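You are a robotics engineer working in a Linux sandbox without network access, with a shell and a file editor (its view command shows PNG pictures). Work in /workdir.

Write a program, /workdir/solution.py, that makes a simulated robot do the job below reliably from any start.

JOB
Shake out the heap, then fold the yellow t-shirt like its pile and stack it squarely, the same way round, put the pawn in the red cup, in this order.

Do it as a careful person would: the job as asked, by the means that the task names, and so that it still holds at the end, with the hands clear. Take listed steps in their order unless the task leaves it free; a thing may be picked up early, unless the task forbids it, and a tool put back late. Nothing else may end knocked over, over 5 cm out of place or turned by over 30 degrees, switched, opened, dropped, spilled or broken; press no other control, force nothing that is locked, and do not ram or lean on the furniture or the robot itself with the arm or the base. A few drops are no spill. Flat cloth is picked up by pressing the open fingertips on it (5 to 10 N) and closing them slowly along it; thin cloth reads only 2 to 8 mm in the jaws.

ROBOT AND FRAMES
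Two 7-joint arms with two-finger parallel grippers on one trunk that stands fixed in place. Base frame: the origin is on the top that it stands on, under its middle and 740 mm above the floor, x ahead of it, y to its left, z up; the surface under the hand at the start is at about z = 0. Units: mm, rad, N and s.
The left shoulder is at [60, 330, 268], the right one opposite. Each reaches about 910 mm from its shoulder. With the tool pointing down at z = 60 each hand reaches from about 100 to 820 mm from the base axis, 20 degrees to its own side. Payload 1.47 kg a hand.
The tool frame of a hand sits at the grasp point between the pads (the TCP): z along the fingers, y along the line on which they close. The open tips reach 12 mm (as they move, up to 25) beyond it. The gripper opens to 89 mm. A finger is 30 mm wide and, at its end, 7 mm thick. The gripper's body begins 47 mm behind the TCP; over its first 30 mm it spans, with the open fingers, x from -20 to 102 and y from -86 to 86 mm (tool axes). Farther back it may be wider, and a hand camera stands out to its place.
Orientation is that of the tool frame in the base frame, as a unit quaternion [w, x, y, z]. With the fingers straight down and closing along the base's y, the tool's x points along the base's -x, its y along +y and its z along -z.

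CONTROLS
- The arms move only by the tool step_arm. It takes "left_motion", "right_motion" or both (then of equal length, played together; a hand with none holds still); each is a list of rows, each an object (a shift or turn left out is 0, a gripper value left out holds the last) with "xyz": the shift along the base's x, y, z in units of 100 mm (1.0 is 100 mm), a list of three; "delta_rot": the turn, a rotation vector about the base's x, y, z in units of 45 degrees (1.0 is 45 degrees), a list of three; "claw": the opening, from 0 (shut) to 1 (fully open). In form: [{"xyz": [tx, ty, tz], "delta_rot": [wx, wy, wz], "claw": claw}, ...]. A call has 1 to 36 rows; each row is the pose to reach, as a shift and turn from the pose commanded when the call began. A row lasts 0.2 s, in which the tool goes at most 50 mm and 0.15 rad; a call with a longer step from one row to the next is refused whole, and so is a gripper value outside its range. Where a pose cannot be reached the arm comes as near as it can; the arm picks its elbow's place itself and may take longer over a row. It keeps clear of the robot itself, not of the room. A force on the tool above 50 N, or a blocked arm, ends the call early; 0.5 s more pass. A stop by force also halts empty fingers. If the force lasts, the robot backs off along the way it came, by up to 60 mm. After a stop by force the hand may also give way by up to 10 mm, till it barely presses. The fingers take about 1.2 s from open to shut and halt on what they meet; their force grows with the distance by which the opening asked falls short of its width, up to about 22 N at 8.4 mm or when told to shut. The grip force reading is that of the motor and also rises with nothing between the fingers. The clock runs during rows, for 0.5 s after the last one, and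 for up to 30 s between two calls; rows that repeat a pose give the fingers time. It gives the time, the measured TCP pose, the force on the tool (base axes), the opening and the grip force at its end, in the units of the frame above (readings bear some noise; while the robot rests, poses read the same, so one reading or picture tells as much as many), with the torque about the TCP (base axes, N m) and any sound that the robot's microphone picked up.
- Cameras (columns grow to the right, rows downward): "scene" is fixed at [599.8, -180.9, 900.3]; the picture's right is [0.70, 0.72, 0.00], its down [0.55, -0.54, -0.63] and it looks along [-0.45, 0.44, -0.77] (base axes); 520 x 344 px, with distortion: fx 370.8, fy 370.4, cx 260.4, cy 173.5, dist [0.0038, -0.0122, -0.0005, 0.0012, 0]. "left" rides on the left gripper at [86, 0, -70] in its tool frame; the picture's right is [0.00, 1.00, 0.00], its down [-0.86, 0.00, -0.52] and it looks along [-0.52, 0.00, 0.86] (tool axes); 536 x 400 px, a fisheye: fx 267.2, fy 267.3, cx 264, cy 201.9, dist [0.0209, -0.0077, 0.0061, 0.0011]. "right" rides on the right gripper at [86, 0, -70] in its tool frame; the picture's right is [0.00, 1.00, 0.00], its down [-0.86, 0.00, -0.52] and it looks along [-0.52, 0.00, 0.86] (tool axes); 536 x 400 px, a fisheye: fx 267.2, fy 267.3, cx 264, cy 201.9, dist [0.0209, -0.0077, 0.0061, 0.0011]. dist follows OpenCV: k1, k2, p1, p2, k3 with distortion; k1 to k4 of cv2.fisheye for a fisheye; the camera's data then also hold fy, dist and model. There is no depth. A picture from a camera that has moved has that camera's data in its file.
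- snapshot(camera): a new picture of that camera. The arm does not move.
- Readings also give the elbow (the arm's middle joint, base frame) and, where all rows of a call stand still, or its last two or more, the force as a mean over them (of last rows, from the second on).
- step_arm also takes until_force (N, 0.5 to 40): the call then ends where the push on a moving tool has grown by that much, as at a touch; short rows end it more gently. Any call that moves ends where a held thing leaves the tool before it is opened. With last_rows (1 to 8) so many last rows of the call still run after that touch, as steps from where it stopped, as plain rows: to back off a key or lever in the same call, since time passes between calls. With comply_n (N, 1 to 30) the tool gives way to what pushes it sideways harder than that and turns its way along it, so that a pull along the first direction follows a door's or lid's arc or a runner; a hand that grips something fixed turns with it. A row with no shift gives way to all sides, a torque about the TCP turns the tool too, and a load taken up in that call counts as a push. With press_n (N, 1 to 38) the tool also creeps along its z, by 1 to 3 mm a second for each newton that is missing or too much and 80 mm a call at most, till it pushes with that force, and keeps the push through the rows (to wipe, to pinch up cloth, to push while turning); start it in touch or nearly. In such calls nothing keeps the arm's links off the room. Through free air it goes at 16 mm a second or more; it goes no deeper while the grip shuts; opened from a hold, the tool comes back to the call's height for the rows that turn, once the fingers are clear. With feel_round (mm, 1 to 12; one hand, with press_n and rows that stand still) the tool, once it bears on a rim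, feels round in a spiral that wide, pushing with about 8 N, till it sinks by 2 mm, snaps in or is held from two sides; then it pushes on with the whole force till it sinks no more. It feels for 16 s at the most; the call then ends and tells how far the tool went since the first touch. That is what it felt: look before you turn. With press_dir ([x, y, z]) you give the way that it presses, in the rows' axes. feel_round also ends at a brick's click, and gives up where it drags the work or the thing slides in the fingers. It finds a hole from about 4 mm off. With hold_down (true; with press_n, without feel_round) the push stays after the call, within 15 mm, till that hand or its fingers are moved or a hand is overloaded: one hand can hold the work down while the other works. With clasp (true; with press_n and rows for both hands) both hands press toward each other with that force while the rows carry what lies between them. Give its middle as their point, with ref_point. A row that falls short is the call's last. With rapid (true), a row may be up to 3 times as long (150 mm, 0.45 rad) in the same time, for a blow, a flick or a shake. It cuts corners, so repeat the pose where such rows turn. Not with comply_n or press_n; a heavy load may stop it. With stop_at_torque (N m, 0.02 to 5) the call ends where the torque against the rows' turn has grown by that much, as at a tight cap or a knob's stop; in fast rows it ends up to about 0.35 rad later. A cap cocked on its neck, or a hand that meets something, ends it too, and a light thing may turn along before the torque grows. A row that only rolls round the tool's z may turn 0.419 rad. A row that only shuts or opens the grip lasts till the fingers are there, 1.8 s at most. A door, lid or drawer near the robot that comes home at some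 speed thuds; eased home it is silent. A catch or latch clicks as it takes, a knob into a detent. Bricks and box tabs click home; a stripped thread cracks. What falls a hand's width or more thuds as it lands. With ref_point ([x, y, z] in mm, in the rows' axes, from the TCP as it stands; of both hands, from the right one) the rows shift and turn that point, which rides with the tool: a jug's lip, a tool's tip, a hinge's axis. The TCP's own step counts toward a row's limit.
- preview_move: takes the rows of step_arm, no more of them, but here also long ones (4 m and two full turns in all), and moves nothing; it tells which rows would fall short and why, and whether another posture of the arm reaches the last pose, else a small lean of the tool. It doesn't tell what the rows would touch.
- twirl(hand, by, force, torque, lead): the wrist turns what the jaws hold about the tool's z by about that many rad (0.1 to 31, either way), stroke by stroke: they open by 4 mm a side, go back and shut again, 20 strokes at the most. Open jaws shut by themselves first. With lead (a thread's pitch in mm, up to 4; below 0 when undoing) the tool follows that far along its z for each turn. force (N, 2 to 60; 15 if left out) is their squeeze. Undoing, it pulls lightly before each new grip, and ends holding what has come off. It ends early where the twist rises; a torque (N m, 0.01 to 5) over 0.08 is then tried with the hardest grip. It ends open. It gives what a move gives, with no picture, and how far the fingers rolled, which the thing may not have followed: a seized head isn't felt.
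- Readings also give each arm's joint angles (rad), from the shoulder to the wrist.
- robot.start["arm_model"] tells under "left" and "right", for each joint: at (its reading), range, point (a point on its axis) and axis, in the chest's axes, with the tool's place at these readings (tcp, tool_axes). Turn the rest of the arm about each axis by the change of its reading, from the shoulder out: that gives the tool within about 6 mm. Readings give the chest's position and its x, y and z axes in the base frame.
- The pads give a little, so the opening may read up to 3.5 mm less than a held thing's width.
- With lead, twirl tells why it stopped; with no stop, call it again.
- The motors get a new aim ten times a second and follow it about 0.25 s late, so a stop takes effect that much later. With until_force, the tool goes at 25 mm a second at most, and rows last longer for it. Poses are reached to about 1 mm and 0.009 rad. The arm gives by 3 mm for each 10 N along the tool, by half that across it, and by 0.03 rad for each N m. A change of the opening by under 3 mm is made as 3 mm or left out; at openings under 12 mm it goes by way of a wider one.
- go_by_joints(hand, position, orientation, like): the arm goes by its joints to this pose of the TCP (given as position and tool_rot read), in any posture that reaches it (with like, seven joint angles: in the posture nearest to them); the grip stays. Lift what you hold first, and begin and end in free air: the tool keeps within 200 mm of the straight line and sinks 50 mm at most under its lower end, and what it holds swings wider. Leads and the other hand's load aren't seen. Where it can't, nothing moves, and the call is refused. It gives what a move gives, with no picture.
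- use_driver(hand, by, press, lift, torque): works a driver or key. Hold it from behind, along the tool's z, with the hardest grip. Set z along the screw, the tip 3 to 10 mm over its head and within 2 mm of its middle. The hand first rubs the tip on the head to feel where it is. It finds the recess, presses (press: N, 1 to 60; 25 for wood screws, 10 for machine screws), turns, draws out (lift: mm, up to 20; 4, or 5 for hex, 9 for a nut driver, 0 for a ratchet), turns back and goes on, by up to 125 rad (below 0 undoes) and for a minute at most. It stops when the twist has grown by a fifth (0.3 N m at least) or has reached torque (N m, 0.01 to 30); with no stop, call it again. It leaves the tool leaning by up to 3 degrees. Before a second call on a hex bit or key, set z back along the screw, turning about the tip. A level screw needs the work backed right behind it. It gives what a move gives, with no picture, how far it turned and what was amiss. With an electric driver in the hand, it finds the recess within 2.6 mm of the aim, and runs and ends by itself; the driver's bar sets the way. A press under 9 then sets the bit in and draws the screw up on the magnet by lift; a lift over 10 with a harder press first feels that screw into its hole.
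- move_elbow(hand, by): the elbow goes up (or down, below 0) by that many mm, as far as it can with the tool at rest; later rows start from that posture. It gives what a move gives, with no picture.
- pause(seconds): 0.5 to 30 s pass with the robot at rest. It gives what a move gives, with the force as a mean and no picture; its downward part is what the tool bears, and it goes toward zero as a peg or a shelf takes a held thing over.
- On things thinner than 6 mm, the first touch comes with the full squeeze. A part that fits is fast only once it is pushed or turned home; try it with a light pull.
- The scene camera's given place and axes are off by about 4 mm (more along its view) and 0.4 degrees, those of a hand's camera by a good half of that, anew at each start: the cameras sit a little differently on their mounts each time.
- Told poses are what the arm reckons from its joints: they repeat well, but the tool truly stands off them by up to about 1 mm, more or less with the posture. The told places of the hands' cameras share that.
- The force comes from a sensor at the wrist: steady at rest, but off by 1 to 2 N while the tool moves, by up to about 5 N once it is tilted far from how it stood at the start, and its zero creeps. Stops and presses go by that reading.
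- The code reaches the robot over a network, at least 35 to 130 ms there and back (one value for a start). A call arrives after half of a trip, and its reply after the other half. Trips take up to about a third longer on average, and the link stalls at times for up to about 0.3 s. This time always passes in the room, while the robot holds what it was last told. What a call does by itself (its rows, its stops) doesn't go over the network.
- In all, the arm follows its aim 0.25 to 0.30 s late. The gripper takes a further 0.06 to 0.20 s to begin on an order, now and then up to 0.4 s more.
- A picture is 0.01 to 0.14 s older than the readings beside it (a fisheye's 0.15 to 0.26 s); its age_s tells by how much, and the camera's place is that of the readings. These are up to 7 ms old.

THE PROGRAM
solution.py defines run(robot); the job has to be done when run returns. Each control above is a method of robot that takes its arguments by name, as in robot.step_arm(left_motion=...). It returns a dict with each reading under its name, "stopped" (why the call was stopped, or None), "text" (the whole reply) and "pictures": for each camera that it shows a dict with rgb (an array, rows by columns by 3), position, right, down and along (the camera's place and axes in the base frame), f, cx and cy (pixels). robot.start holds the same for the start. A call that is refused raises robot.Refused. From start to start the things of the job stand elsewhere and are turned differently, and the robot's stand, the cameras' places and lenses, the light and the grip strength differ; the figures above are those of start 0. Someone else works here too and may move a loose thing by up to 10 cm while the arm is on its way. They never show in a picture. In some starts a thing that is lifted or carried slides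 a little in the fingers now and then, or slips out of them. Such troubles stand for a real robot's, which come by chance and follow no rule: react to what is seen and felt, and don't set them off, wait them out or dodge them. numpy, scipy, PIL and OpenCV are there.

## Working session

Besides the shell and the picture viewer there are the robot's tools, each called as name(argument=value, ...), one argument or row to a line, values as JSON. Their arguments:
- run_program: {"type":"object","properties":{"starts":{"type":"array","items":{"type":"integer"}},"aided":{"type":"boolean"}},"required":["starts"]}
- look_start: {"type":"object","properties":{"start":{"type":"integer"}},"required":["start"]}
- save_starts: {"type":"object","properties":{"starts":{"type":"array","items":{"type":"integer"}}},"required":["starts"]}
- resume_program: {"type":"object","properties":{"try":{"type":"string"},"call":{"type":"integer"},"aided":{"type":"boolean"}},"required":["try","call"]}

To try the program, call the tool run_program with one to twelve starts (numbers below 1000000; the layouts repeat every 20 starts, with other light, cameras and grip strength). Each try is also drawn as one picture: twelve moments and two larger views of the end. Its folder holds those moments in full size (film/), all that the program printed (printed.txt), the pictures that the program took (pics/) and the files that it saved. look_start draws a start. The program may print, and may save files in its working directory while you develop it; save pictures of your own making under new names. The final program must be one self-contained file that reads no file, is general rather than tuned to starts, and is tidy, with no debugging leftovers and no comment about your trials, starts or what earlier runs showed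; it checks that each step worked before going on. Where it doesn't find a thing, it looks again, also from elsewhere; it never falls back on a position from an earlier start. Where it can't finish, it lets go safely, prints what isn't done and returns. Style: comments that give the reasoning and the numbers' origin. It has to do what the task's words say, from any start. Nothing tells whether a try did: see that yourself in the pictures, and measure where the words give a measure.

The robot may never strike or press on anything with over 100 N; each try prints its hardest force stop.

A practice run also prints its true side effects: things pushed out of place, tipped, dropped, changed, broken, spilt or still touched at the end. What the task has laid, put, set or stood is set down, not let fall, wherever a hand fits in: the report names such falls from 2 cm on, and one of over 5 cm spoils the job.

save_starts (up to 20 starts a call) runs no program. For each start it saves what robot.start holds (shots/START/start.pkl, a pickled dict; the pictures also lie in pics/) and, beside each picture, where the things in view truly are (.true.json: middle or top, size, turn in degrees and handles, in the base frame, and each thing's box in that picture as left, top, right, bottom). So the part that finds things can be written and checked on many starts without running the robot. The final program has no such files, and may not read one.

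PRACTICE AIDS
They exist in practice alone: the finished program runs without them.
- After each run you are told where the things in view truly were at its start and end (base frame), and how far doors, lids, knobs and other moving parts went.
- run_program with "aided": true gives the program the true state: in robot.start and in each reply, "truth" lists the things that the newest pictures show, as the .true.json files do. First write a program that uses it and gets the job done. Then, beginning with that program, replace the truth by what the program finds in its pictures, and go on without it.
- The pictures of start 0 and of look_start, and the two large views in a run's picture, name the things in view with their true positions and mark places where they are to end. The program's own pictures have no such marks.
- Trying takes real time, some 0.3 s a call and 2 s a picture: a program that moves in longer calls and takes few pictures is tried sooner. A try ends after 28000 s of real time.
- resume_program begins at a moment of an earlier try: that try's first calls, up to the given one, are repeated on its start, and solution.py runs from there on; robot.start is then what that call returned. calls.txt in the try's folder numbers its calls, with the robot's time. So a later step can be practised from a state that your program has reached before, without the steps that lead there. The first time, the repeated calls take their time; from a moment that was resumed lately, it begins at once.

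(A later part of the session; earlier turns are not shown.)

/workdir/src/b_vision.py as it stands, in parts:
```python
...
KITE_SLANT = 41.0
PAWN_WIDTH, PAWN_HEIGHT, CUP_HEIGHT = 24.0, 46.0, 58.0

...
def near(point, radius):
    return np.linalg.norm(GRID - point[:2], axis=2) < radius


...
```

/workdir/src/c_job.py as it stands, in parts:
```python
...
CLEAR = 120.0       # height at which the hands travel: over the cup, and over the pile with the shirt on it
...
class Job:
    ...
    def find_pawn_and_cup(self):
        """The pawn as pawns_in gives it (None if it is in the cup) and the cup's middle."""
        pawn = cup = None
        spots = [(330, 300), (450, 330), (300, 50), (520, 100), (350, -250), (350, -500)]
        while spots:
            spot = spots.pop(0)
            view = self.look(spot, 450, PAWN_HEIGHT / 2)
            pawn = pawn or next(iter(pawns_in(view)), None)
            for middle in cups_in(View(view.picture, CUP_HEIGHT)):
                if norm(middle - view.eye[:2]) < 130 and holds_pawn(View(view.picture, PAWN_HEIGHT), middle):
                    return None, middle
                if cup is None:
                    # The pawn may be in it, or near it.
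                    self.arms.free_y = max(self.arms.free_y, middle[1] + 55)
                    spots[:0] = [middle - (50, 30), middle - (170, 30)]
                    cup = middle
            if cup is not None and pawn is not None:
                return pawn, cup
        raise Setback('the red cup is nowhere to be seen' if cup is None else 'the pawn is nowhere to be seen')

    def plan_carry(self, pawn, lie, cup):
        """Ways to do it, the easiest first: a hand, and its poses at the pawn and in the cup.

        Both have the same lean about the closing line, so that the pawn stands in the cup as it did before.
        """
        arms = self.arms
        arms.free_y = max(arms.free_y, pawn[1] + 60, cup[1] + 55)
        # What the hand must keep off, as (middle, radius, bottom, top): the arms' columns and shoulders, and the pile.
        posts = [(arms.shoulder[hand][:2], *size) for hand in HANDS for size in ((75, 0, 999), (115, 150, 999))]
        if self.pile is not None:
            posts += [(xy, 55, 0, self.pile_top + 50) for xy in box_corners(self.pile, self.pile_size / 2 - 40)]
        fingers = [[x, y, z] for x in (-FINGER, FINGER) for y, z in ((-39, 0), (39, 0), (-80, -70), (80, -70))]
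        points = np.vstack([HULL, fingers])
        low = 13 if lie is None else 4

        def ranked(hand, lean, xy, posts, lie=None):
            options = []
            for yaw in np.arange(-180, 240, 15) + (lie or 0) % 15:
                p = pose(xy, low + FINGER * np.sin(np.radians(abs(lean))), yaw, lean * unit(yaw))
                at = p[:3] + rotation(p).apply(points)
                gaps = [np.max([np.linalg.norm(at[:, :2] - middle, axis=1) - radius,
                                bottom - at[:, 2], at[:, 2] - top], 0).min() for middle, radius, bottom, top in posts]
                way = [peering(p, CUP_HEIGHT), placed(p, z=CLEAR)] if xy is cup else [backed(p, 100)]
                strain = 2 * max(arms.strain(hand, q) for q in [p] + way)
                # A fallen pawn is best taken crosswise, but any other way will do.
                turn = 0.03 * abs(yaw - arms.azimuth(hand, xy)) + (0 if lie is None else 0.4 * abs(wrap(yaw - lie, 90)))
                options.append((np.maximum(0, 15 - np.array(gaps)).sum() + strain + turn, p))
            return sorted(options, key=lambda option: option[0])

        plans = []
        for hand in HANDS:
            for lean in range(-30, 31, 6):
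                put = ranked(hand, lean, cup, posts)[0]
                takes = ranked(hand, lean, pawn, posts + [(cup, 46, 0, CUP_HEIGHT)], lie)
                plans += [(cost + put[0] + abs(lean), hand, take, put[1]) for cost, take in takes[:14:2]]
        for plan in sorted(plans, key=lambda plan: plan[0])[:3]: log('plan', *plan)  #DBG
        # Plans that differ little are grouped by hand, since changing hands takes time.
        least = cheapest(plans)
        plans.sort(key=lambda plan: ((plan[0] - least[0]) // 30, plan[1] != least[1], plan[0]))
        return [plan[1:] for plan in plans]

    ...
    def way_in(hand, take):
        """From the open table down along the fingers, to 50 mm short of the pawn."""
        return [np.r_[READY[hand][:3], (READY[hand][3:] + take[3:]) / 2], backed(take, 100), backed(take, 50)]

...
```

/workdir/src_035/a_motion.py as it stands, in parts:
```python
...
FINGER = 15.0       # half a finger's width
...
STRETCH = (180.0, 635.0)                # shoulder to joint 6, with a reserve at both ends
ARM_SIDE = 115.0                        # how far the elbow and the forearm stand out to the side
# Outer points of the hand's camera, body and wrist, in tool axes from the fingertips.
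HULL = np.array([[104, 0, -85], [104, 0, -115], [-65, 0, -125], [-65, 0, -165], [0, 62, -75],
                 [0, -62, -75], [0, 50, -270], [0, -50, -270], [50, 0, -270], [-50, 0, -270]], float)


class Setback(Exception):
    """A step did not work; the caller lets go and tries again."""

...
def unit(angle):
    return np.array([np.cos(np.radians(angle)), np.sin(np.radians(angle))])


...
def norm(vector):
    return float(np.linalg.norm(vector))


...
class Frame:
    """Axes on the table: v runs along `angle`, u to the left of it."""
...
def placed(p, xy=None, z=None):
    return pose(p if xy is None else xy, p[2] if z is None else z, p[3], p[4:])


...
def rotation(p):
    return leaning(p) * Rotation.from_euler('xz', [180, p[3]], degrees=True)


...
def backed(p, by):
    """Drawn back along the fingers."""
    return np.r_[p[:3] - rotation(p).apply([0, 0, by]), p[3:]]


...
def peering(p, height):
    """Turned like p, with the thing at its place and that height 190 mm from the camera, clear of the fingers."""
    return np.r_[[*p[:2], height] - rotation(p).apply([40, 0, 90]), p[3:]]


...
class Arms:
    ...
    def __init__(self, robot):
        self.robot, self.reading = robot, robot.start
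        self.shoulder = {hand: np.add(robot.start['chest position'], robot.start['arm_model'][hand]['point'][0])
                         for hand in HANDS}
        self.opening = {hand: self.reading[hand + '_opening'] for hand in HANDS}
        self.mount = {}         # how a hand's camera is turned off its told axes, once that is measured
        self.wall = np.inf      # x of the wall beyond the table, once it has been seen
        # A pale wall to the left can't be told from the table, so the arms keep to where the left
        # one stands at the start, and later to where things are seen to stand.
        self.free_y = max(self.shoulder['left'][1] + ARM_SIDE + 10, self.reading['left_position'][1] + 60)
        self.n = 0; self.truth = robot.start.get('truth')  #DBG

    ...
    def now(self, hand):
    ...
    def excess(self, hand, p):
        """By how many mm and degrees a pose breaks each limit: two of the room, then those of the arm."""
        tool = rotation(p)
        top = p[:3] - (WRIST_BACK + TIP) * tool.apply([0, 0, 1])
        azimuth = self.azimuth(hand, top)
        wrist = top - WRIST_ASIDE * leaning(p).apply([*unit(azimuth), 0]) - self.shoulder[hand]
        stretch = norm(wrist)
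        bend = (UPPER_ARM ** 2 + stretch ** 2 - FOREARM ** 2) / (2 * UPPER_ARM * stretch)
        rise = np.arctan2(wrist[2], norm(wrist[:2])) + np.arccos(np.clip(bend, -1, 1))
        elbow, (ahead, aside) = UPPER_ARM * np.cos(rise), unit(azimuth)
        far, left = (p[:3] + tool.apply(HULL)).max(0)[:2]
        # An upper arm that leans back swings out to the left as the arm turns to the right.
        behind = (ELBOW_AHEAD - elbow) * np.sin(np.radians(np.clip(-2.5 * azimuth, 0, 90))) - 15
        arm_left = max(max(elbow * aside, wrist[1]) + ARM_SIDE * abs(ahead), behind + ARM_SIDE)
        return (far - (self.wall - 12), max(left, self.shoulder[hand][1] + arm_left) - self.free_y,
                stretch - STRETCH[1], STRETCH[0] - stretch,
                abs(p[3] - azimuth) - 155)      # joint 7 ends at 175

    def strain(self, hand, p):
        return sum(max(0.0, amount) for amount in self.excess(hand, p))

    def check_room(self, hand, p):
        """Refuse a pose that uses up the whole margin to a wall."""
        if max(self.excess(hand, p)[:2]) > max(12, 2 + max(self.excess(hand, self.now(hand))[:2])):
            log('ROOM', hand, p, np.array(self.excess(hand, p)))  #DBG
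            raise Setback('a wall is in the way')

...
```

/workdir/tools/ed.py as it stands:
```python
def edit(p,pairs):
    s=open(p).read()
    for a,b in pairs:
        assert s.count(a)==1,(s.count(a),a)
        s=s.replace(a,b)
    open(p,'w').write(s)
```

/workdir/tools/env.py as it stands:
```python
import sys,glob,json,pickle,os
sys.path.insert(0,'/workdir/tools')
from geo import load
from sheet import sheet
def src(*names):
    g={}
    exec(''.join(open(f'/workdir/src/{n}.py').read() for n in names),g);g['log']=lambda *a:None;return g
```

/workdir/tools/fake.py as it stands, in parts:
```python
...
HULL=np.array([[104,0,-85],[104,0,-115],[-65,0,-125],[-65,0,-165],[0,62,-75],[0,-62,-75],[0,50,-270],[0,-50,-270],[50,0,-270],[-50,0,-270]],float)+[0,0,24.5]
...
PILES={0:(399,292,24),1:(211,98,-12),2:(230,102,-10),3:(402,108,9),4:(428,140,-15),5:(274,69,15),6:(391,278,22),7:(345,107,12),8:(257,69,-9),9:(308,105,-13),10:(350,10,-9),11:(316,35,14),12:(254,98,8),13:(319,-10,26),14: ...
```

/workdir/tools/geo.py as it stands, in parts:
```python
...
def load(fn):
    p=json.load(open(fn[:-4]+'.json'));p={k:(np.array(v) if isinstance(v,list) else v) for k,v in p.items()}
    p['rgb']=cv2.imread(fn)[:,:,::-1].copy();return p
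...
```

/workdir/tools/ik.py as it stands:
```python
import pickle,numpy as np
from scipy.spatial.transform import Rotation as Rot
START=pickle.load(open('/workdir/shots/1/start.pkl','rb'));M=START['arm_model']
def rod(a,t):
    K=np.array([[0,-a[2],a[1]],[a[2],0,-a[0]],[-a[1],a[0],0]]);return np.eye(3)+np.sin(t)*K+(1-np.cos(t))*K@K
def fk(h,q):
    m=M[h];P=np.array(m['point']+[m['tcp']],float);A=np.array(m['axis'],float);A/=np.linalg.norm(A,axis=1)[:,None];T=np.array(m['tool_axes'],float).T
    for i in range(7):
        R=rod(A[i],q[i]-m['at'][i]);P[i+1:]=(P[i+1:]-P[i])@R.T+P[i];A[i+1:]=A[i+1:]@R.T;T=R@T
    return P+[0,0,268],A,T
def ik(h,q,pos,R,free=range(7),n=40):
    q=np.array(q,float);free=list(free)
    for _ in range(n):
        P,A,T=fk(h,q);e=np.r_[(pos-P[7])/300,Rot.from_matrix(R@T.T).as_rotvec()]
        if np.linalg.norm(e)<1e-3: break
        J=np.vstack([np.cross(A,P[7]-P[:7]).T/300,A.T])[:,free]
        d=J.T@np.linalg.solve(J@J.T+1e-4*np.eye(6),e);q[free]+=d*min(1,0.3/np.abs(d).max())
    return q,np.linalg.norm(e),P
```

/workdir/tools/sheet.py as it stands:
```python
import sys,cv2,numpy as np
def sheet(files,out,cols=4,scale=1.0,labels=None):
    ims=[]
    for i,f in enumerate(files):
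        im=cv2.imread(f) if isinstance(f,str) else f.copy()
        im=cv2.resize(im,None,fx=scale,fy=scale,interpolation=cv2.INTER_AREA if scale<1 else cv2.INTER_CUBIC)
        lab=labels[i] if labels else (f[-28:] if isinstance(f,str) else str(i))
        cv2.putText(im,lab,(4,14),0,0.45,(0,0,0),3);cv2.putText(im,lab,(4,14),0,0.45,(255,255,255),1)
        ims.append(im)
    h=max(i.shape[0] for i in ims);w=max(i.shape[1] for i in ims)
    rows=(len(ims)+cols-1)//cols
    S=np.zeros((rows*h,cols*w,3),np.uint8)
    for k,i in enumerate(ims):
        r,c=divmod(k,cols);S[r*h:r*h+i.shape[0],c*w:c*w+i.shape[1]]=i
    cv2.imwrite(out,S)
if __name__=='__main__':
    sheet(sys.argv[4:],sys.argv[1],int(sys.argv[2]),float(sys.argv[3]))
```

```bash
cd /workdir; cat tools/ed.py; cat tools/fake.py | head -60; cat tools/t_flap.py; cat tools/judge.py; ls runs/037_start116/pics | head -50
```

```text
def edit(p,pairs):
    s=open(p).read()
    for a,b in pairs:
        assert s.count(a)==1,(s.count(a),a)
        s=s.replace(a,b)
    open(p,'w').write(s)
# kinematic stand-in for the robot: follows rows by pseudo-inverse, records clearances
import sys;sys.path.insert(0,'/workdir/tools')
import numpy as np,copy
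from ik import fk,ik,START
from scipy.spatial.transform import Rotation as Rot
HULL=np.array([[104,0,-85],[104,0,-115],[-65,0,-125],[-65,0,-165],[0,62,-75],[0,-62,-75],[0,50,-270],[0,-50,-270],[50,0,-270],[-50,0,-270]],float)+[0,0,24.5]
class Fake:
    class Refused(Exception): pass
    def __init__(s):
        s.start=START;s.q={h:np.array(START[h+'_joint angles']) for h in('left','right')};s.o={'left':89,'right':89};s.reset()
    def reset(s): s.m=dict(left=0,far=0,q6=9,err=0,q7=0,q4=9,q4max=0);s.trace=[]
    def rec(s,h,err=0):
        P,A,T=fk(h,s.q[h]);q=s.q[h];m=s.m
        if h=='left':
            n=A[3][:2]/np.linalg.norm(A[3][:2]);n=n*np.sign(n[1]);b=-298*np.sin(q[1])
            y=330+b*np.sin(q[0])+115*abs(n[1])+60*abs(n[0]);m['left']=max(m['left'],y);s.trace.append((round(y),P[7].round().tolist(),q.round(2).tolist()))
        m['far']=max(m['far'],(P[7]+HULL@T.T)[:,0].max());m['q6']=min(m['q6'],abs(q[5]));m['err']=max(m['err'],err*300);m['q7']=max(m['q7'],abs(q[6]));m['q4']=min(m['q4'],q[3]);m['q4max']=max(m['q4max'],q[3])
    def reading(s):
        r=dict(stopped=None,text='',time_s=0)
        for h in s.q:
            P,A,T=fk(h,s.q[h]);x,y,z,w=Rot.from_matrix(T).as_quat()
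            r.update({h+'_position':P[7],h+'_tool_rot':[w,x,y,z],h+'_joint angles':s.q[h].tolist(),h+'_opening':max(5,s.o[h]),h+'_contact_force':[0,0,0],h+'_elbow':P[3]})
        return r
    def step_arm(s,**k):
        for h in s.q:
            if h+'_motion' not in k: continue
            P,A,T=fk(h,s.q[h])
            for row in k[h+'_motion']:
                s.q[h],e,_=ik(h,s.q[h],P[7]+100*np.array(row['xyz']),Rot.from_rotvec(45*np.array(row['delta_rot']),degrees=True).as_matrix()@T,n=12);s.o[h]=89*row['claw'];s.rec(h,e)
        return s.reading()
    def go_by_joints(s,hand,position,orientation,like):
        w,x,y,z=orientation;q,e,_=ik(hand,like,np.array(position),Rot.from_quat([x,y,z,w]).as_matrix())
        q0=s.q[hand]
        for t in np.linspace(0,1,9)[1:]: s.q[hand]=q0+t*(q-q0);s.rec(hand,e)
        return s.reading()
PILES={0:(399,292,24),1:(211,98,-12),2:(230,102,-10),3:(402,108,9),4:(428,140,-15),5:(274,69,15),6:(391,278,22),7:(345,107,12),8:(257,69,-9),9:(308,105,-13),10:(350,10,-9),11:(316,35,14),12:(254,98,8),13:(319,-10,26),14:(321,35,20),15:(296,102,3),16:(396,312,-7),17:(376,67,27),18:(192,108,-4),19:(330,-2,-19)}
import sys,glob,json,cv2,numpy as np;sys.path.insert(0,'/workdir/tools')
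from geo import load
from env import src
g=src('a_motion','b_vision');globals().update({k:v for k,v in g.items() if not k.startswith('__')})
exec(open('/workdir/tools/judge.py').read().split('ims=[]')[0].split('\n',6)[6])
for d in sys.argv[1:]:
    F=pile_of(int(d.split('start')[1]));fs=sorted(glob.glob(d+'/v*placed.png'))[:1] or (sorted(glob.glob(d+'/pics/*.png'))[::-1] if not glob.glob(d+'/log.txt') else [])
    for f in fs:
        p=load(f)
        if p['model']=='fisheye' and abs(p['position'][2]-400)<6 and norm(p['position'][:2]-F.origin)<170: break
    else: continue
    v=View(p,58);cl=morph(ndimage.binary_fill_holes(v.yellow),cv2.MORPH_OPEN,4)
    st=next(q for q in blobs(cl,5000) if q[near(F.origin,30)].any());L=F.local(GRID[st])
    k=[k for k in v.kites() if norm(k.origin-F.origin)<70]
    out=[]
    for size in (40,60):
        core=morph(st,cv2.MORPH_OPEN,size);B,_=box_around(core,F.angle);C=B.local(GRID[core]);A=B.local(GRID[st])
        out.append(round(max((A.max(0)-C.max(0)).max(),(C.min(0)-A.min(0)).max())))
    lo,hi=np.percentile(L,(3,97),0);pc=round(max((L.max(0)-hi).max(),(lo-L.min(0)).max()))
    print(d[5:].ljust(13),'flap',out,'pct',pc,'kite-own',(F.local(k[0].origin)-(lo+hi)/2).round() if k else None,'size',np.ptp(L,axis=0).round()+2)
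# judge.py out dirs... : the last picture from above the pile, redrawn in the true pile frame, with measures
import sys,glob,json,cv2,numpy as np;sys.path.insert(0,'/workdir/tools')
from sheet import sheet
from geo import load
from env import src
g=src('a_motion','b_vision');globals().update({k:v for k,v in g.items() if not k.startswith('__')})
def pile_of(n):
    for f in glob.glob(f'/workdir/shots/{n%20}/**/*.true.json',recursive=True):
        j=json.load(open(f));j=j if isinstance(j,list) else next(v for v in j.values() if isinstance(v,list))
        c=[x for x in j if x['name'].startswith('folded y')]
        if c:
            P=max(c,key=lambda x:x['centre'][2])
            if P['centre'][2]>20: return Frame(P['centre'],P['yaw']+90)
ims=[];names=[];S=1.4;H=140;Z=62
for d in sys.argv[2:]:
    d,*o=d.split(':');F=pile_of(int(d.split('start')[1])) if not o else Frame([float(x) for x in o[:2]],float(o[2])+90)
    for f in sorted(glob.glob(d+'/pics/*.png'))[::-1]:
        p=load(f)
        if p['model']=='fisheye' and abs(p['position'][2]-400)<6 and norm(p['position'][:2]-F.origin)<170: break
    else: print(d,'no picture');continue
    v=View(p,Z);cl=morph(ndimage.binary_fill_holes(v.yellow),cv2.MORPH_OPEN,4)
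    st=next(q for q in blobs(cl,5000) if q[near(F.origin,30)].any());L=F.local(GRID[st])
    k=[k for k in v.kites() if norm(k.origin-F.origin)<70]
    lo,hi=np.percentile(L,0.3,0),np.percentile(L,99.7,0)
    print(d[5:],f[-13:-4],'u',lo[0].round(),hi[0].round(),'v',lo[1].round(),hi[1].round(),'size',(hi-lo).round(),'kite',F.local(k[0].origin).round() if k else None,round(wrap(k[0].angle-F.angle)) if k else '')
    kk=np.arange(-H,H,1/S);u,w=np.meshgrid(-kk,-kk)
    im=cv2.remap(cv2.imread(f),project(p,np.dstack([F.at(u,w),np.full(u.shape,Z)])).astype(np.float32),None,cv2.INTER_CUBIC)
    px=lambda q:tuple(((H-np.array(q))*S).astype(int).tolist())
    cv2.rectangle(im,px((90,99.5)),px((-90,-99.5)),(255,0,0),1);cv2.rectangle(im,px((115,124.5)),px((-115,-124.5)),(0,0,255),1)
    ims.append(im);names.append(d[5:])
sheet(ims,sys.argv[1],4,1,names)
000_left.json
000_left.png
000_right.json
000_right.png
000_scene.json
000_scene.png
004_right.json
004_right.png
008_right.json
008_right.png
012_left.json
012_left.png
014_left.json
014_left.png
018_right.json
018_right.png
020_right.json
020_right.png
023_right.json
023_right.png
025_right.json
025_right.png
028_right.json
028_right.png
039_left.json
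039_left.png
062_right.json
062_right.png
082_right.json
082_right.png
099_right.json
099_right.png
115_right.json
115_right.png
127_right.json
127_right.png
137_left.json
137_left.png
140_right.json
140_right.png
154_right.json
154_right.png
164_left.json
164_left.png
167_left.json
167_left.png
180_left.json
180_left.png
182_left.json
182_left.png
```

```bash
cd /workdir; cp -r src src_036 2>/dev/null; cat > tools/t_plan.py <<'E'
# t_plan.py srcdir [grid]: first pawn plan for each layout (or for moved pawns), with the clearance to the true left wall
import sys,glob,json,pickle,numpy as np;sys.path.insert(0,'/workdir/tools')
from fake import PILES
from multiprocessing import Pool
g={};exec(''.join(open(f'/workdir/{sys.argv[1]}/{n}.py').read() for n in('a_motion','b_vision','c_job')),g);g['log']=lambda *a:None
globals().update({k:v for k,v in g.items() if not k.startswith('__')})
def things(s):
    T={}
    for f in glob.glob(f'/workdir/shots/{s}/pics/*.true.json'):
        for t in json.load(open(f))['things']: T[t['name']]=np.array(t['centre'][:2])
    return T['pawn'],T['red cup']
class R: pass
PTS=np.vstack([HULL,[[x,y,z] for x in(-15,15) for y,z in((-39,0),(39,0),(-74,-70),(74,-70),(-74,-101),(74,-101))]])
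def one(a):
    s,pawn,cup=a
    r=R();r.start=pickle.load(open(f'/workdir/shots/{s}/start.pkl','rb'));job=Job(r)
    wall=720 if s in(0,6,16) else 520 if s in(3,4,9) else 470
    job.arms.wall=730 if wall>470 else 680
    job.pile=Frame(PILES[s][:2],PILES[s][2]);job.pile_size=np.array([168.,189]);job.pile_top=41
    plans=job.plan_carry(pawn,None,cup)
    if not plans: return f'{s} {pawn} {cup} NO PLAN'
    hand,take,put=plans[0]
    cl=lambda p:wall-(p[:3]+rotation(p).apply(PTS))[:,1].max()
    way=job.way_in(hand,take)
    return f"{s:2d} {pawn.round()} {cup.round()} free {job.arms.free_y:.0f} n {len(plans)} {hand} yaw {take[3]:.0f} lean {take[4:]@unit(take[3]):.0f} put {put[3]:.0f} clear take {min(map(cl,[take]+way[1:])):.0f} put {min(cl(put),cl(peering(put,58))):.0f} worst5 {min(min(cl(t),cl(p)) for _,t,p in plans[:5]):.0f} strain {job.arms.strain(hand,take):.0f} {job.arms.strain(hand,put):.0f}"
if __name__=='__main__':
    A=[]
    for s in range(20):
        pawn,cup=things(s);wall=720 if s in(0,6,16) else 520 if s in(3,4,9) else 470
        if len(sys.argv)<3: A.append((s,pawn,cup));continue
        for an in (50,90,130):
            p=pawn+100*unit(an);p[1]=min(p[1],wall-20)
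            if p[1]>wall-85 and norm(p-cup)>65 and norm(p-[60,330])>90: A.append((s,p,cup))
        c=cup+[0,100];c[1]=min(c[1],wall-50)
        if c[1]>wall-70: A.append((s,pawn,c))
    for l in Pool(4).map(one,A): print(l)
E
nproc; time python3 tools/t_plan.py src_036; time python3 tools/t_plan.py src_036 grid
```

```text
2
 0 [217. 608.] [342. 625.] free 684 n 154 left yaw 45 lean 0 put 30 clear take 38 put 23 worst5 23 strain 0 0
 1 [277. 366.] [367. 284.] free 455 n 154 right yaw 60 lean 6 put 60 clear take 22 put 104 worst5 13 strain 0 0
 2 [201. 314.] [409. 218.] free 455 n 154 right yaw 135 lean 6 put 60 clear take 89 put 170 worst5 74 strain 0 0
 3 [210. 421.] [336. 450.] free 508 n 154 left yaw -15 lean -24 put -30 clear take 31 put 13 worst5 10 strain 0 0
 4 [201. 392.] [322. 367.] free 455 n 154 right yaw 135 lean 12 put 75 clear take 69 put 72 worst5 69 strain 0 0
 5 [157. 268.] [321. 273.] free 455 n 154 right yaw 105 lean 12 put 60 clear take 121 put 124 worst5 102 strain 0 0
 6 [183. 604.] [457. 555.] free 684 n 154 left yaw 45 lean 0 put 30 clear take 42 put 93 worst5 41 strain 0 0
 7 [175. 244.] [272. 350.] free 455 n 154 right yaw 105 lean 6 put 75 clear take 135 put 29 worst5 29 strain 0 0
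 8 [161. 214.] [281. 384.] free 455 n 154 right yaw 90 lean 12 put 45 clear take 172 put 27 worst5 16 strain 0 0
 9 [186. 430.] [319. 421.] free 490 n 154 right yaw 135 lean 30 put 75 clear take 53 put 53 worst5 41 strain 0 0
10 [170. 366.] [354. 343.] free 455 n 154 right yaw 150 lean 12 put 60 clear take 40 put 54 worst5 34 strain 0 0
11 [194. 232.] [344. 313.] free 455 n 154 right yaw 75 lean 6 put 60 clear take 147 put 75 worst5 67 strain 0 0
12 [220. 234.] [367. 291.] free 455 n 154 right yaw 90 lean 0 put 60 clear take 132 put 89 worst5 89 strain 0 0
13 [186. 369.] [410. 235.] free 455 n 154 right yaw 150 lean 6 put 60 clear take 33 put 153 worst5 33 strain 0 0
14 [154. 262.] [336. 358.] free 455 n 154 right yaw -15 lean -30 put -45 clear take 142 put 75 worst5 31 strain 0 0
15 [294. 263.] [340. 356.] free 455 n 154 right yaw 90 lean 12 put 75 clear take 123 put 33 worst5 33 strain 0 0
16 [173. 604.] [342. 578.] free 684 n 154 left yaw 45 lean 0 put 45 clear take 42 put 68 worst5 41 strain 0 0
17 [184. 282.] [357. 314.] free 455 n 154 right yaw 120 lean 6 put 60 clear take 106 put 74 worst5 74 strain 0 0
18 [196. 256.] [388. 244.] free 455 n 154 right yaw 90 lean 6 put 60 clear take 119 put 144 worst5 110 strain 0 0
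19 [171. 217.] [288. 240.] free 455 n 154 right yaw 90 lean 0 put 75 clear take 149 put 130 worst5 118 strain 0 0
 0 [281. 685.] [342. 625.] free 745 n 154 left yaw -30 lean 0 put 45 clear take -36 put 21 worst5 -40 strain 0 0
 0 [217. 700.] [342. 625.] free 760 n 154 left yaw 30 lean 0 put 45 clear take -52 put 21 worst5 -55 strain 0 0
 0 [153. 685.] [342. 625.] free 745 n 154 left yaw 30 lean 0 put 45 clear take -36 put 21 worst5 -40 strain 0 0
 0 [217. 608.] [342. 670.] free 725 n 154 left yaw 60 lean 0 put 30 clear take 22 put -22 worst5 -22 strain 0 0
 1 [341. 443.] [367. 284.] free 503 n 154 left yaw -90 lean -6 put -15 clear take -24 put 105 worst5 -25 strain 0 0
 1 [277. 450.] [367. 284.] free 510 n 154 left yaw -45 lean -6 put -15 clear take -38 put 105 worst5 -48 strain 0 0
 1 [213. 443.] [367. 284.] free 503 n 154 left yaw -15 lean -18 put -15 clear take -42 put 114 worst5 -42 strain 1 0
 2 [265. 391.] [409. 218.] free 455 n 154 right yaw 45 lean 12 put 60 clear take 20 put 179 worst5 16 strain 0 0
 2 [201. 414.] [409. 218.] free 474 n 154 right yaw 135 lean 24 put 60 clear take 13 put 200 worst5 5 strain 0 0
 2 [137. 391.] [409. 218.] free 455 n 154 right yaw 150 lean 18 put 60 clear take 19 put 189 worst5 15 strain 0 0
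 3 [274. 498.] [336. 450.] free 558 n 154 left yaw -30 lean 0 put 30 clear take -49 put -2 worst5 -49 strain 0 0
 3 [210. 500.] [336. 450.] free 560 n 154 left yaw 30 lean -6 put 30 clear take -62 put -7 worst5 -58 strain 0 0
 3 [146. 498.] [336. 450.] free 558 n 154 left yaw 0 lean -24 put 0 clear take -52 put -4 worst5 -52 strain 2 0
 3 [210. 421.] [336. 470.] free 525 n 154 left yaw 15 lean -18 put -30 clear take 8 put -16 worst5 -16 strain 0 0
 4 [265. 469.] [322. 367.] free 529 n 154 left yaw -15 lean -6 put 15 clear take -22 put 75 worst5 -22 strain 0 0
 4 [201. 492.] [322. 367.] free 552 n 154 left yaw 0 lean -12 put 15 clear take -46 put 72 worst5 -46 strain 2 0
 4 [137. 469.] [322. 367.] free 529 n 154 left yaw 0 lean -30 put 15 clear take -23 put 62 worst5 -32 strain 2 0
 4 [201. 392.] [322. 467.] free 522 n 154 left yaw 0 lean -24 put -30 clear take 54 put -4 worst5 -13 strain 0 0
 6 [247. 681.] [457. 555.] free 741 n 154 left yaw 30 lean 0 put 30 clear take -32 put 93 worst5 -36 strain 0 0
 6 [183. 700.] [457. 555.] free 760 n 154 left yaw 30 lean 0 put 30 clear take -52 put 93 worst5 -55 strain 0 0
 6 [119. 681.] [457. 555.] free 741 n 154 left yaw 30 lean 0 put 30 clear take -32 put 93 worst5 -36 strain 0 0
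 6 [183. 604.] [457. 655.] free 710 n 154 left yaw 60 lean 0 put 30 clear take 26 put -7 worst5 -7 strain 0 0
 7 [175. 244.] [272. 420.] free 475 n 154 right yaw 0 lean -24 put -75 clear take 152 put 27 worst5 -8 strain 0 0
 8 [161. 214.] [281. 420.] free 475 n 154 right yaw 105 lean 24 put 60 clear take 198 put -2 worst5 -2 strain 0 0
 9 [250. 500.] [319. 421.] free 560 n 154 left yaw 30 lean 0 put 15 clear take -52 put 24 worst5 -55 strain 0 0
 9 [186. 500.] [319. 421.] free 560 n 154 left yaw 165 lean 18 put 90 clear take -50 put 26 worst5 -54 strain 0 0
 9 [122. 500.] [319. 421.] free 560 n 154 left yaw 0 lean -30 put 15 clear take -54 put 8 worst5 -63 strain 2 0
 9 [186. 430.] [319. 470.] free 525 n 154 left yaw -15 lean -30 put -15 clear take 24 put -16 worst5 -16 strain 0 0
10 [234. 443.] [354. 343.] free 503 n 154 left yaw -15 lean -18 put 0 clear take -42 put 53 worst5 -44 strain 0 0
10 [170. 450.] [354. 343.] free 510 n 154 left yaw -15 lean -30 put 0 clear take -46 put 53 worst5 -54 strain 0 0
10 [106. 443.] [354. 343.] free 503 n 154 right yaw 150 lean 30 put 60 clear take -26 put 86 worst5 -61 strain 14 0
10 [170. 366.] [354. 420.] free 475 n 154 left yaw 0 lean -30 put -30 clear take 30 put -3 worst5 -7 strain 0 0
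11 [194. 232.] [344. 413.] free 468 n 154 right yaw 75 lean 24 put 60 clear take 180 put 5 worst5 5 strain 0 0
13 [250. 446.] [410. 235.] free 506 n 154 left yaw -30 lean -12 put -15 clear take -40 put 158 worst5 -45 strain 0 0
13 [186. 450.] [410. 235.] free 510 n 154 left yaw -15 lean -24 put -15 clear take -48 put 167 worst5 -54 strain 0 0
13 [122. 446.] [410. 235.] free 506 n 154 left yaw 0 lean -30 put -15 clear take -50 put 169 worst5 -50 strain 20 0
14 [154. 262.] [336. 420.] free 475 n 154 right yaw -15 lean -30 put -75 clear take 142 put 27 worst5 27 strain 0 0
15 [294. 263.] [340. 420.] free 475 n 154 left yaw -120 lean 18 put 135 clear take 67 put -1 worst5 -9 strain 0 0
16 [237. 681.] [342. 578.] free 741 n 154 left yaw 30 lean 0 put 45 clear take -32 put 68 worst5 -36 strain 0 0
16 [173. 700.] [342. 578.] free 760 n 154 left yaw 30 lean 0 put 45 clear take -52 put 68 worst5 -55 strain 0 0
16 [109. 681.] [342. 578.] free 741 n 154 left yaw 30 lean 0 put 45 clear take -32 put 68 worst5 -36 strain 0 0
16 [173. 604.] [342. 670.] free 725 n 154 left yaw 75 lean 0 put 30 clear take 16 put -22 worst5 -22 strain 0 0
17 [184. 282.] [357. 414.] free 469 n 154 left yaw 15 lean -30 put -30 clear take 87 put 3 worst5 3 strain 0 0
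real	0m4.751s
user	0m8.833s
sys	0m0.110s

real	0m9.753s
user	0m18.735s
sys	0m0.080s
```

```bash
cd /workdir; python3 tools/sheet.py view/w.png 3 1 runs/037_start116/pics/167_left.png runs/037_start116/pics/182_left.png shots/4/pics/000_scene.png shots/1/pics/000_scene.png shots/16/pics/000_scene.png shots/1/pics/000_left.png
```

```text
(no output)
```

View /workdir/view/w.png

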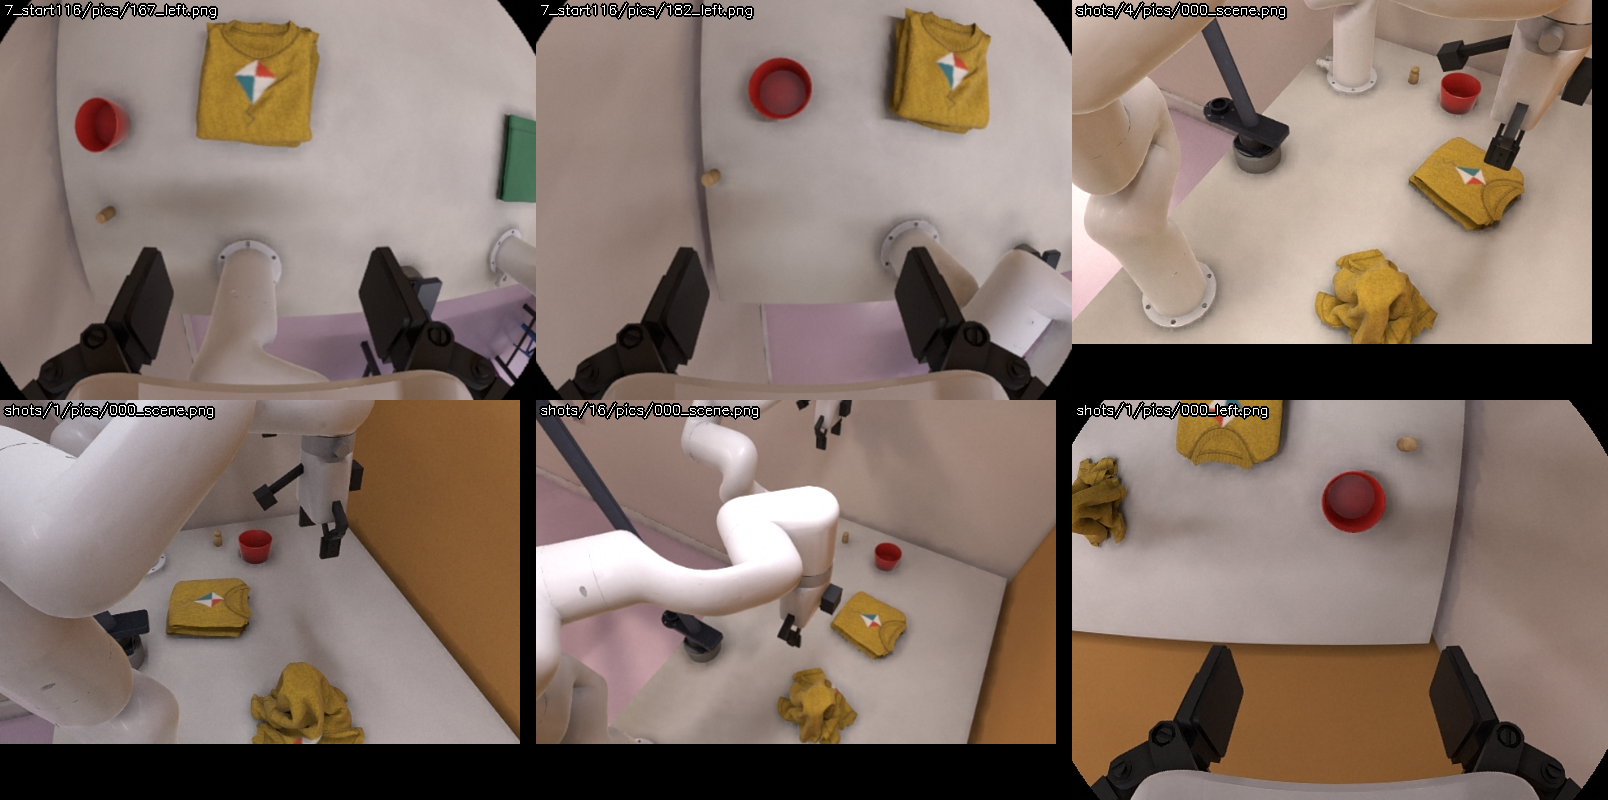

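```bash
cd /workdir; python3 - <<'E'
import sys;sys.path.insert(0,'tools')
from ed import edit
edit('src/a_motion.py',[
("""                 [0, -62, -75], [0, 50, -270], [0, -50, -270], [50, 0, -270], [-50, 0, -270]], float)
""","""                 [0, -62, -75], [0, 50, -270], [0, -50, -270], [50, 0, -270], [-50, 0, -270]], float)
# The same with the tips and knuckles of fingers that are well open.
OPEN_HULL = np.vstack([HULL, [[x, side * y, z] for x in (-FINGER, FINGER) for side in (-1, 1)
                              for y, z in ((39, 0), (80, -70))]])
"""),
("""        far, left = (p[:3] + tool.apply(HULL)).max(0)[:2]
""","""        far, left = p[0] + tool.apply(HULL)[:, 0].max(), p[1] + tool.apply(OPEN_HULL)[:, 1].max()
"""),
("""        # A pale wall to the left can't be told from the table, so the arms keep to where the left
        # one stands at the start, and later to where things are seen to stand.
""","""        # A pale wall to the left is hard to tell from the table, so the arms keep to where the left
        # one stands at the start, and later to where things are seen to stand.
"""),
("""        return (far - (self.wall - 12), max(left""","""        return (far - (self.wall - MARGIN), max(left"""),
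("""    def check_room(self, hand, p):
        \"\"\"Refuse a pose that uses up the whole margin to a wall.\"\"\"
        if max(self.excess(hand, p)[:2]) > max(12, 2 + max(self.excess(hand, self.now(hand))[:2])):
""","""    def intrusion(self, hand, p):
        \"\"\"How far a pose gets into the margin to a wall.\"\"\"
        return max(self.excess(hand, p)[:2])

    def check_room(self, hand, p):
        \"\"\"Refuse a pose that uses up the whole margin, unless the hand already stands as near.\"\"\"
        if self.intrusion(hand, p) > max(MARGIN, 2 + self.intrusion(hand, self.now(hand))):
"""),
("""ARM_SIDE = 115.0                        # how far the elbow and the forearm stand out to the side
""","""ARM_SIDE = 115.0                        # how far the elbow and the forearm stand out to the side
MARGIN = 12.0                           # kept to the walls: about twice the error in seeing them
"""),
])
edit('src/b_vision.py',[("PAWN_WIDTH, PAWN_HEIGHT, CUP_HEIGHT = 24.0, 46.0, 58.0","PAWN_WIDTH, PAWN_HEIGHT, CUP_RADIUS, CUP_HEIGHT = 24.0, 46.0, 46.0, 58.0")])
edit('src/c_job.py',[
("""                    # The pawn may be in it, or near it.
                    self.arms.free_y = max(self.arms.free_y, middle[1] + 55)
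""","""                    self.arms.free_y = max(self.arms.free_y, middle[1] + CUP_RADIUS - MARGIN)
                    # The pawn may be in it, or near it.
"""),
("""        arms.free_y = max(arms.free_y, pawn[1] + 60, cup[1] + 55)
""","""        # The pawn may stand right by a wall: only a finger's width goes beyond it, the hand leans away.
        arms.free_y = max(arms.free_y, pawn[1] + FINGER + 5 - MARGIN)
"""),
("""        fingers = [[x, y, z] for x in (-FINGER, FINGER) for y, z in ((-39, 0), (39, 0), (-80, -70), (80, -70))]
        points = np.vstack([HULL, fingers])
""",""),
("""                at = p[:3] + rotation(p).apply(points)
""","""                way = [p] + ([peering(p, CUP_HEIGHT), placed(p, z=CLEAR)] if xy is cup else [backed(p, 100)])
                if any(arms.intrusion(hand, q) > MARGIN for q in way):
                    continue
                at = p[:3] + rotation(p).apply(OPEN_HULL)
"""),
("""                way = [peering(p, CUP_HEIGHT), placed(p, z=CLEAR)] if xy is cup else [backed(p, 100)]
                strain = 2 * max(arms.strain(hand, q) for q in [p] + way)
""","""                strain = 2 * max(arms.strain(hand, q) for q in way)
"""),
("""                put = ranked(hand, lean, cup, posts)[0]
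                takes = ranked(hand, lean, pawn, posts + [(cup, 46, 0, CUP_HEIGHT)], lie)
                plans += [(cost + put[0] + abs(lean), hand, take, put[1]) for cost, take in takes[:14:2]]
""","""                takes = ranked(hand, lean, pawn, posts + [(cup, CUP_RADIUS, 0, CUP_HEIGHT)], lie)
                for put_cost, put in ranked(hand, lean, cup, posts)[:1]:
                    plans += [(cost + put_cost + abs(lean), hand, take, put) for cost, take in takes[:14:2]]
        if not plans:
            raise Setback('a wall is in the way')
"""),
])
E
sed -i 's/    plans=job.plan_carry(pawn,None,cup)/    if "MARGIN" in g: job.arms.free_y=max(job.arms.free_y,cup[1]+34)\n    try: plans=job.plan_carry(pawn,None,cup)\n    except Setback: plans=[]/' tools/t_plan.py
time python3 tools/t_plan.py src; time python3 tools/t_plan.py src grid
```

```text
 0 [217. 608.] [342. 625.] free 684 n 126 left yaw 60 lean 12 put 45 clear take 39 put 36 worst5 36 strain 0 1
 1 [277. 366.] [367. 284.] free 455 n 110 right yaw 60 lean 6 put 60 clear take 22 put 104 worst5 13 strain 0 0
 2 [201. 314.] [409. 218.] free 455 n 111 right yaw 135 lean 6 put 60 clear take 89 put 170 worst5 74 strain 0 0
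 3 [210. 421.] [336. 450.] free 508 n 117 left yaw -15 lean -24 put -45 clear take 31 put 28 worst5 12 strain 0 0
 4 [201. 392.] [322. 367.] free 455 n 79 right yaw 135 lean 12 put 75 clear take 69 put 72 worst5 69 strain 0 0
 5 [157. 268.] [321. 273.] free 455 n 95 right yaw 105 lean 12 put 60 clear take 121 put 124 worst5 102 strain 0 0
 6 [183. 604.] [457. 555.] free 684 n 154 left yaw 45 lean 0 put 30 clear take 42 put 93 worst5 42 strain 0 0
 7 [175. 244.] [272. 350.] free 455 n 89 right yaw 105 lean 6 put 75 clear take 135 put 29 worst5 29 strain 0 0
 8 [161. 214.] [281. 384.] free 455 n 81 right yaw 90 lean 12 put 45 clear take 172 put 27 worst5 16 strain 0 0
 9 [186. 430.] [319. 421.] free 479 n 44 right yaw 135 lean 30 put 75 clear take 53 put 53 worst5 44 strain 0 0
10 [170. 366.] [354. 343.] free 455 n 120 right yaw 150 lean 12 put 60 clear take 40 put 54 worst5 34 strain 0 0
11 [194. 232.] [344. 313.] free 455 n 87 right yaw 75 lean 6 put 60 clear take 147 put 75 worst5 67 strain 0 0
12 [220. 234.] [367. 291.] free 455 n 90 right yaw 90 lean 0 put 60 clear take 132 put 89 worst5 89 strain 0 0
13 [186. 369.] [410. 235.] free 455 n 104 right yaw 150 lean 6 put 60 clear take 33 put 153 worst5 33 strain 0 0
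14 [154. 262.] [336. 358.] free 455 n 93 right yaw -15 lean -30 put -45 clear take 142 put 75 worst5 31 strain 0 0
15 [294. 263.] [340. 356.] free 455 n 112 right yaw 90 lean 12 put 75 clear take 123 put 33 worst5 33 strain 0 0
16 [173. 604.] [342. 578.] free 684 n 154 left yaw 45 lean 0 put 45 clear take 42 put 68 worst5 41 strain 0 0
17 [184. 282.] [357. 314.] free 455 n 102 right yaw 120 lean 6 put 60 clear take 106 put 74 worst5 74 strain 0 0
18 [196. 256.] [388. 244.] free 455 n 94 right yaw 90 lean 6 put 60 clear take 119 put 144 worst5 110 strain 0 0
19 [171. 217.] [288. 240.] free 455 n 84 right yaw 90 lean 0 put 75 clear take 149 put 130 worst5 118 strain 0 0
 0 [281. 685.] [342. 625.] free 693 n 4 left yaw -90 lean -24 put -30 clear take 22 put 38 worst5 22 strain 6 0
 0 [217. 700.] [342. 625.] free 708 n 4 left yaw -90 lean -24 put 0 clear take 6 put 21 worst5 6 strain 6 0
 0 [153. 685.] [342. 625.] free 693 n 4 left yaw -90 lean -24 put -30 clear take 22 put 38 worst5 22 strain 10 0
 0 [217. 608.] [342. 670.] free 704 n 56 left yaw 0 lean -18 put -75 clear take 38 put 16 worst5 26 strain 0 0
 1 [341. 443.] [367. 284.] free 455 n 9 left yaw -90 lean -18 put 0 clear take 4 put 112 worst5 4 strain 11 0
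 1 [277. 450.] [367. 284.] free 458 n 2 right yaw -90 lean -24 put -30 clear take 6 put 129 worst5 6 strain 13 0
 1 [213. 443.] [367. 284.] free 455 n 8 right yaw -75 lean -24 put -30 clear take 4 put 129 worst5 4 strain 11 0
 2 [265. 391.] [409. 218.] free 455 n 83 right yaw 45 lean 12 put 60 clear take 20 put 179 worst5 16 strain 0 0
 2 [201. 414.] [409. 218.] free 455 n 31 right yaw -60 lean -18 put -15 clear take 24 put 180 worst5 13 strain 0 0
 2 [137. 391.] [409. 218.] free 455 n 79 right yaw 150 lean 18 put 60 clear take 19 put 189 worst5 19 strain 1 0
 3 [274. 498.] [336. 450.] free 508 n 4 left yaw -90 lean -24 put -45 clear take 9 put 28 worst5 9 strain 37 0
 3 [210. 500.] [336. 450.] free 508 n 4 right yaw -90 lean -30 put -90 clear take 7 put 57 worst5 6 strain 29 2
 3 [146. 498.] [336. 450.] free 508 n 3 right yaw -90 lean -30 put -90 clear take 9 put 57 worst5 9 strain 20 2
 3 [210. 421.] [336. 470.] free 508 n 61 left yaw -15 lean -24 put -60 clear take 31 put 19 worst5 9 strain 0 0
 4 [265. 469.] [322. 367.] free 477 n 3 right yaw -90 lean -30 put -45 clear take 38 put 116 worst5 38 strain 13 0
 4 [201. 492.] [322. 367.] free 500 n 3 right yaw -90 lean -30 put -45 clear take 15 put 116 worst5 14 strain 20 0
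 4 [137. 469.] [322. 367.] free 477 n 2 right yaw -90 lean -24 put 210 clear take 38 put 96 worst5 38 strain 24 0
 4 [201. 392.] [322. 467.] free 501 n 48 left yaw 0 lean -24 put -60 clear take 54 put 22 worst5 12 strain 0 0
 6 [247. 681.] [457. 555.] free 689 n 4 left yaw -90 lean -24 put 30 clear take 26 put 67 worst5 26 strain 6 0
 6 [183. 700.] [457. 555.] free 708 n 4 left yaw -90 lean -24 put 30 clear take 6 put 67 worst5 6 strain 6 0
 6 [119. 681.] [457. 555.] free 689 n 4 left yaw -90 lean -24 put 30 clear take 26 put 67 worst5 26 strain 17 0
 6 [183. 604.] [457. 655.] free 689 n 56 left yaw 0 lean -18 put -75 clear take 42 put 31 worst5 34 strain 0 0
 7 [175. 244.] [272. 420.] free 455 n 46 right yaw 0 lean -24 put -75 clear take 152 put 27 worst5 19 strain 0 0
 8 [161. 214.] [281. 420.] free 455 n 39 right yaw 30 lean -24 put -75 clear take 137 put 27 worst5 9 strain 0 0
 9 [250. 500.] [319. 421.] free 508 n 4 right yaw -90 lean -30 put -75 clear take 7 put 76 worst5 6 strain 35 0
 9 [186. 500.] [319. 421.] free 508 n 3 right yaw -90 lean -30 put -75 clear take 7 put 76 worst5 6 strain 26 0
 9 [122. 500.] [319. 421.] free 508 n 3 right yaw -90 lean -24 put 225 clear take 6 put 57 worst5 6 strain 44 0
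 9 [186. 430.] [319. 470.] free 504 n 48 left yaw -15 lean -30 put -60 clear take 24 put 19 worst5 9 strain 0 0
10 [234. 443.] [354. 343.] free 455 n 8 right yaw -75 lean -24 put 180 clear take 4 put 53 worst5 4 strain 11 0
10 [170. 450.] [354. 343.] free 458 n 2 right yaw -90 lean -24 put 180 clear take 6 put 53 worst5 6 strain 21 0
10 [106. 443.] [354. 343.] free 455 n 7 right yaw -75 lean -30 put -45 clear take 5 put 90 worst5 4 strain 13 0
10 [170. 366.] [354. 420.] free 455 n 45 left yaw -15 lean -30 put -60 clear take 38 put 19 worst5 9 strain 4 0
11 [194. 232.] [344. 413.] free 455 n 52 right yaw 75 lean 30 put 60 clear take 192 put 16 worst5 14 strain 0 0
13 [250. 446.] [410. 235.] free 455 n 2 right yaw -90 lean -24 put -30 clear take 11 put 178 worst5 11 strain 13 0
13 [186. 450.] [410. 235.] free 458 n 2 right yaw -90 lean -24 put -30 clear take 6 put 178 worst5 6 strain 20 0
13 [122. 446.] [410. 235.] free 455 n 2 right yaw -90 lean -30 put -30 clear take 11 put 182 worst5 11 strain 23 0
14 [154. 262.] [336. 420.] free 455 n 48 right yaw -15 lean -30 put -75 clear take 142 put 27 worst5 27 strain 0 0
15 [294. 263.] [340. 420.] free 455 n 56 left yaw 45 lean -18 put -90 clear take 90 put 17 worst5 19 strain 0 0
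16 [237. 681.] [342. 578.] free 689 n 4 left yaw -90 lean -24 put 30 clear take 26 put 44 worst5 26 strain 6 0
16 [173. 700.] [342. 578.] free 708 n 4 left yaw -90 lean -24 put 45 clear take 6 put 29 worst5 6 strain 7 0
16 [109. 681.] [342. 578.] free 689 n 4 left yaw -90 lean -24 put 30 clear take 26 put 44 worst5 26 strain 21 0
16 [173. 604.] [342. 670.] free 704 n 56 left yaw 0 lean -18 put -75 clear take 42 put 16 worst5 26 strain 0 0
17 [184. 282.] [357. 414.] free 455 n 60 left yaw 15 lean -30 put -45 clear take 87 put 19 worst5 19 strain 0 0
real	0m4.792s
user	0m8.719s
sys	0m0.106s

real	0m7.289s
user	0m13.900s
sys	0m0.089s
```

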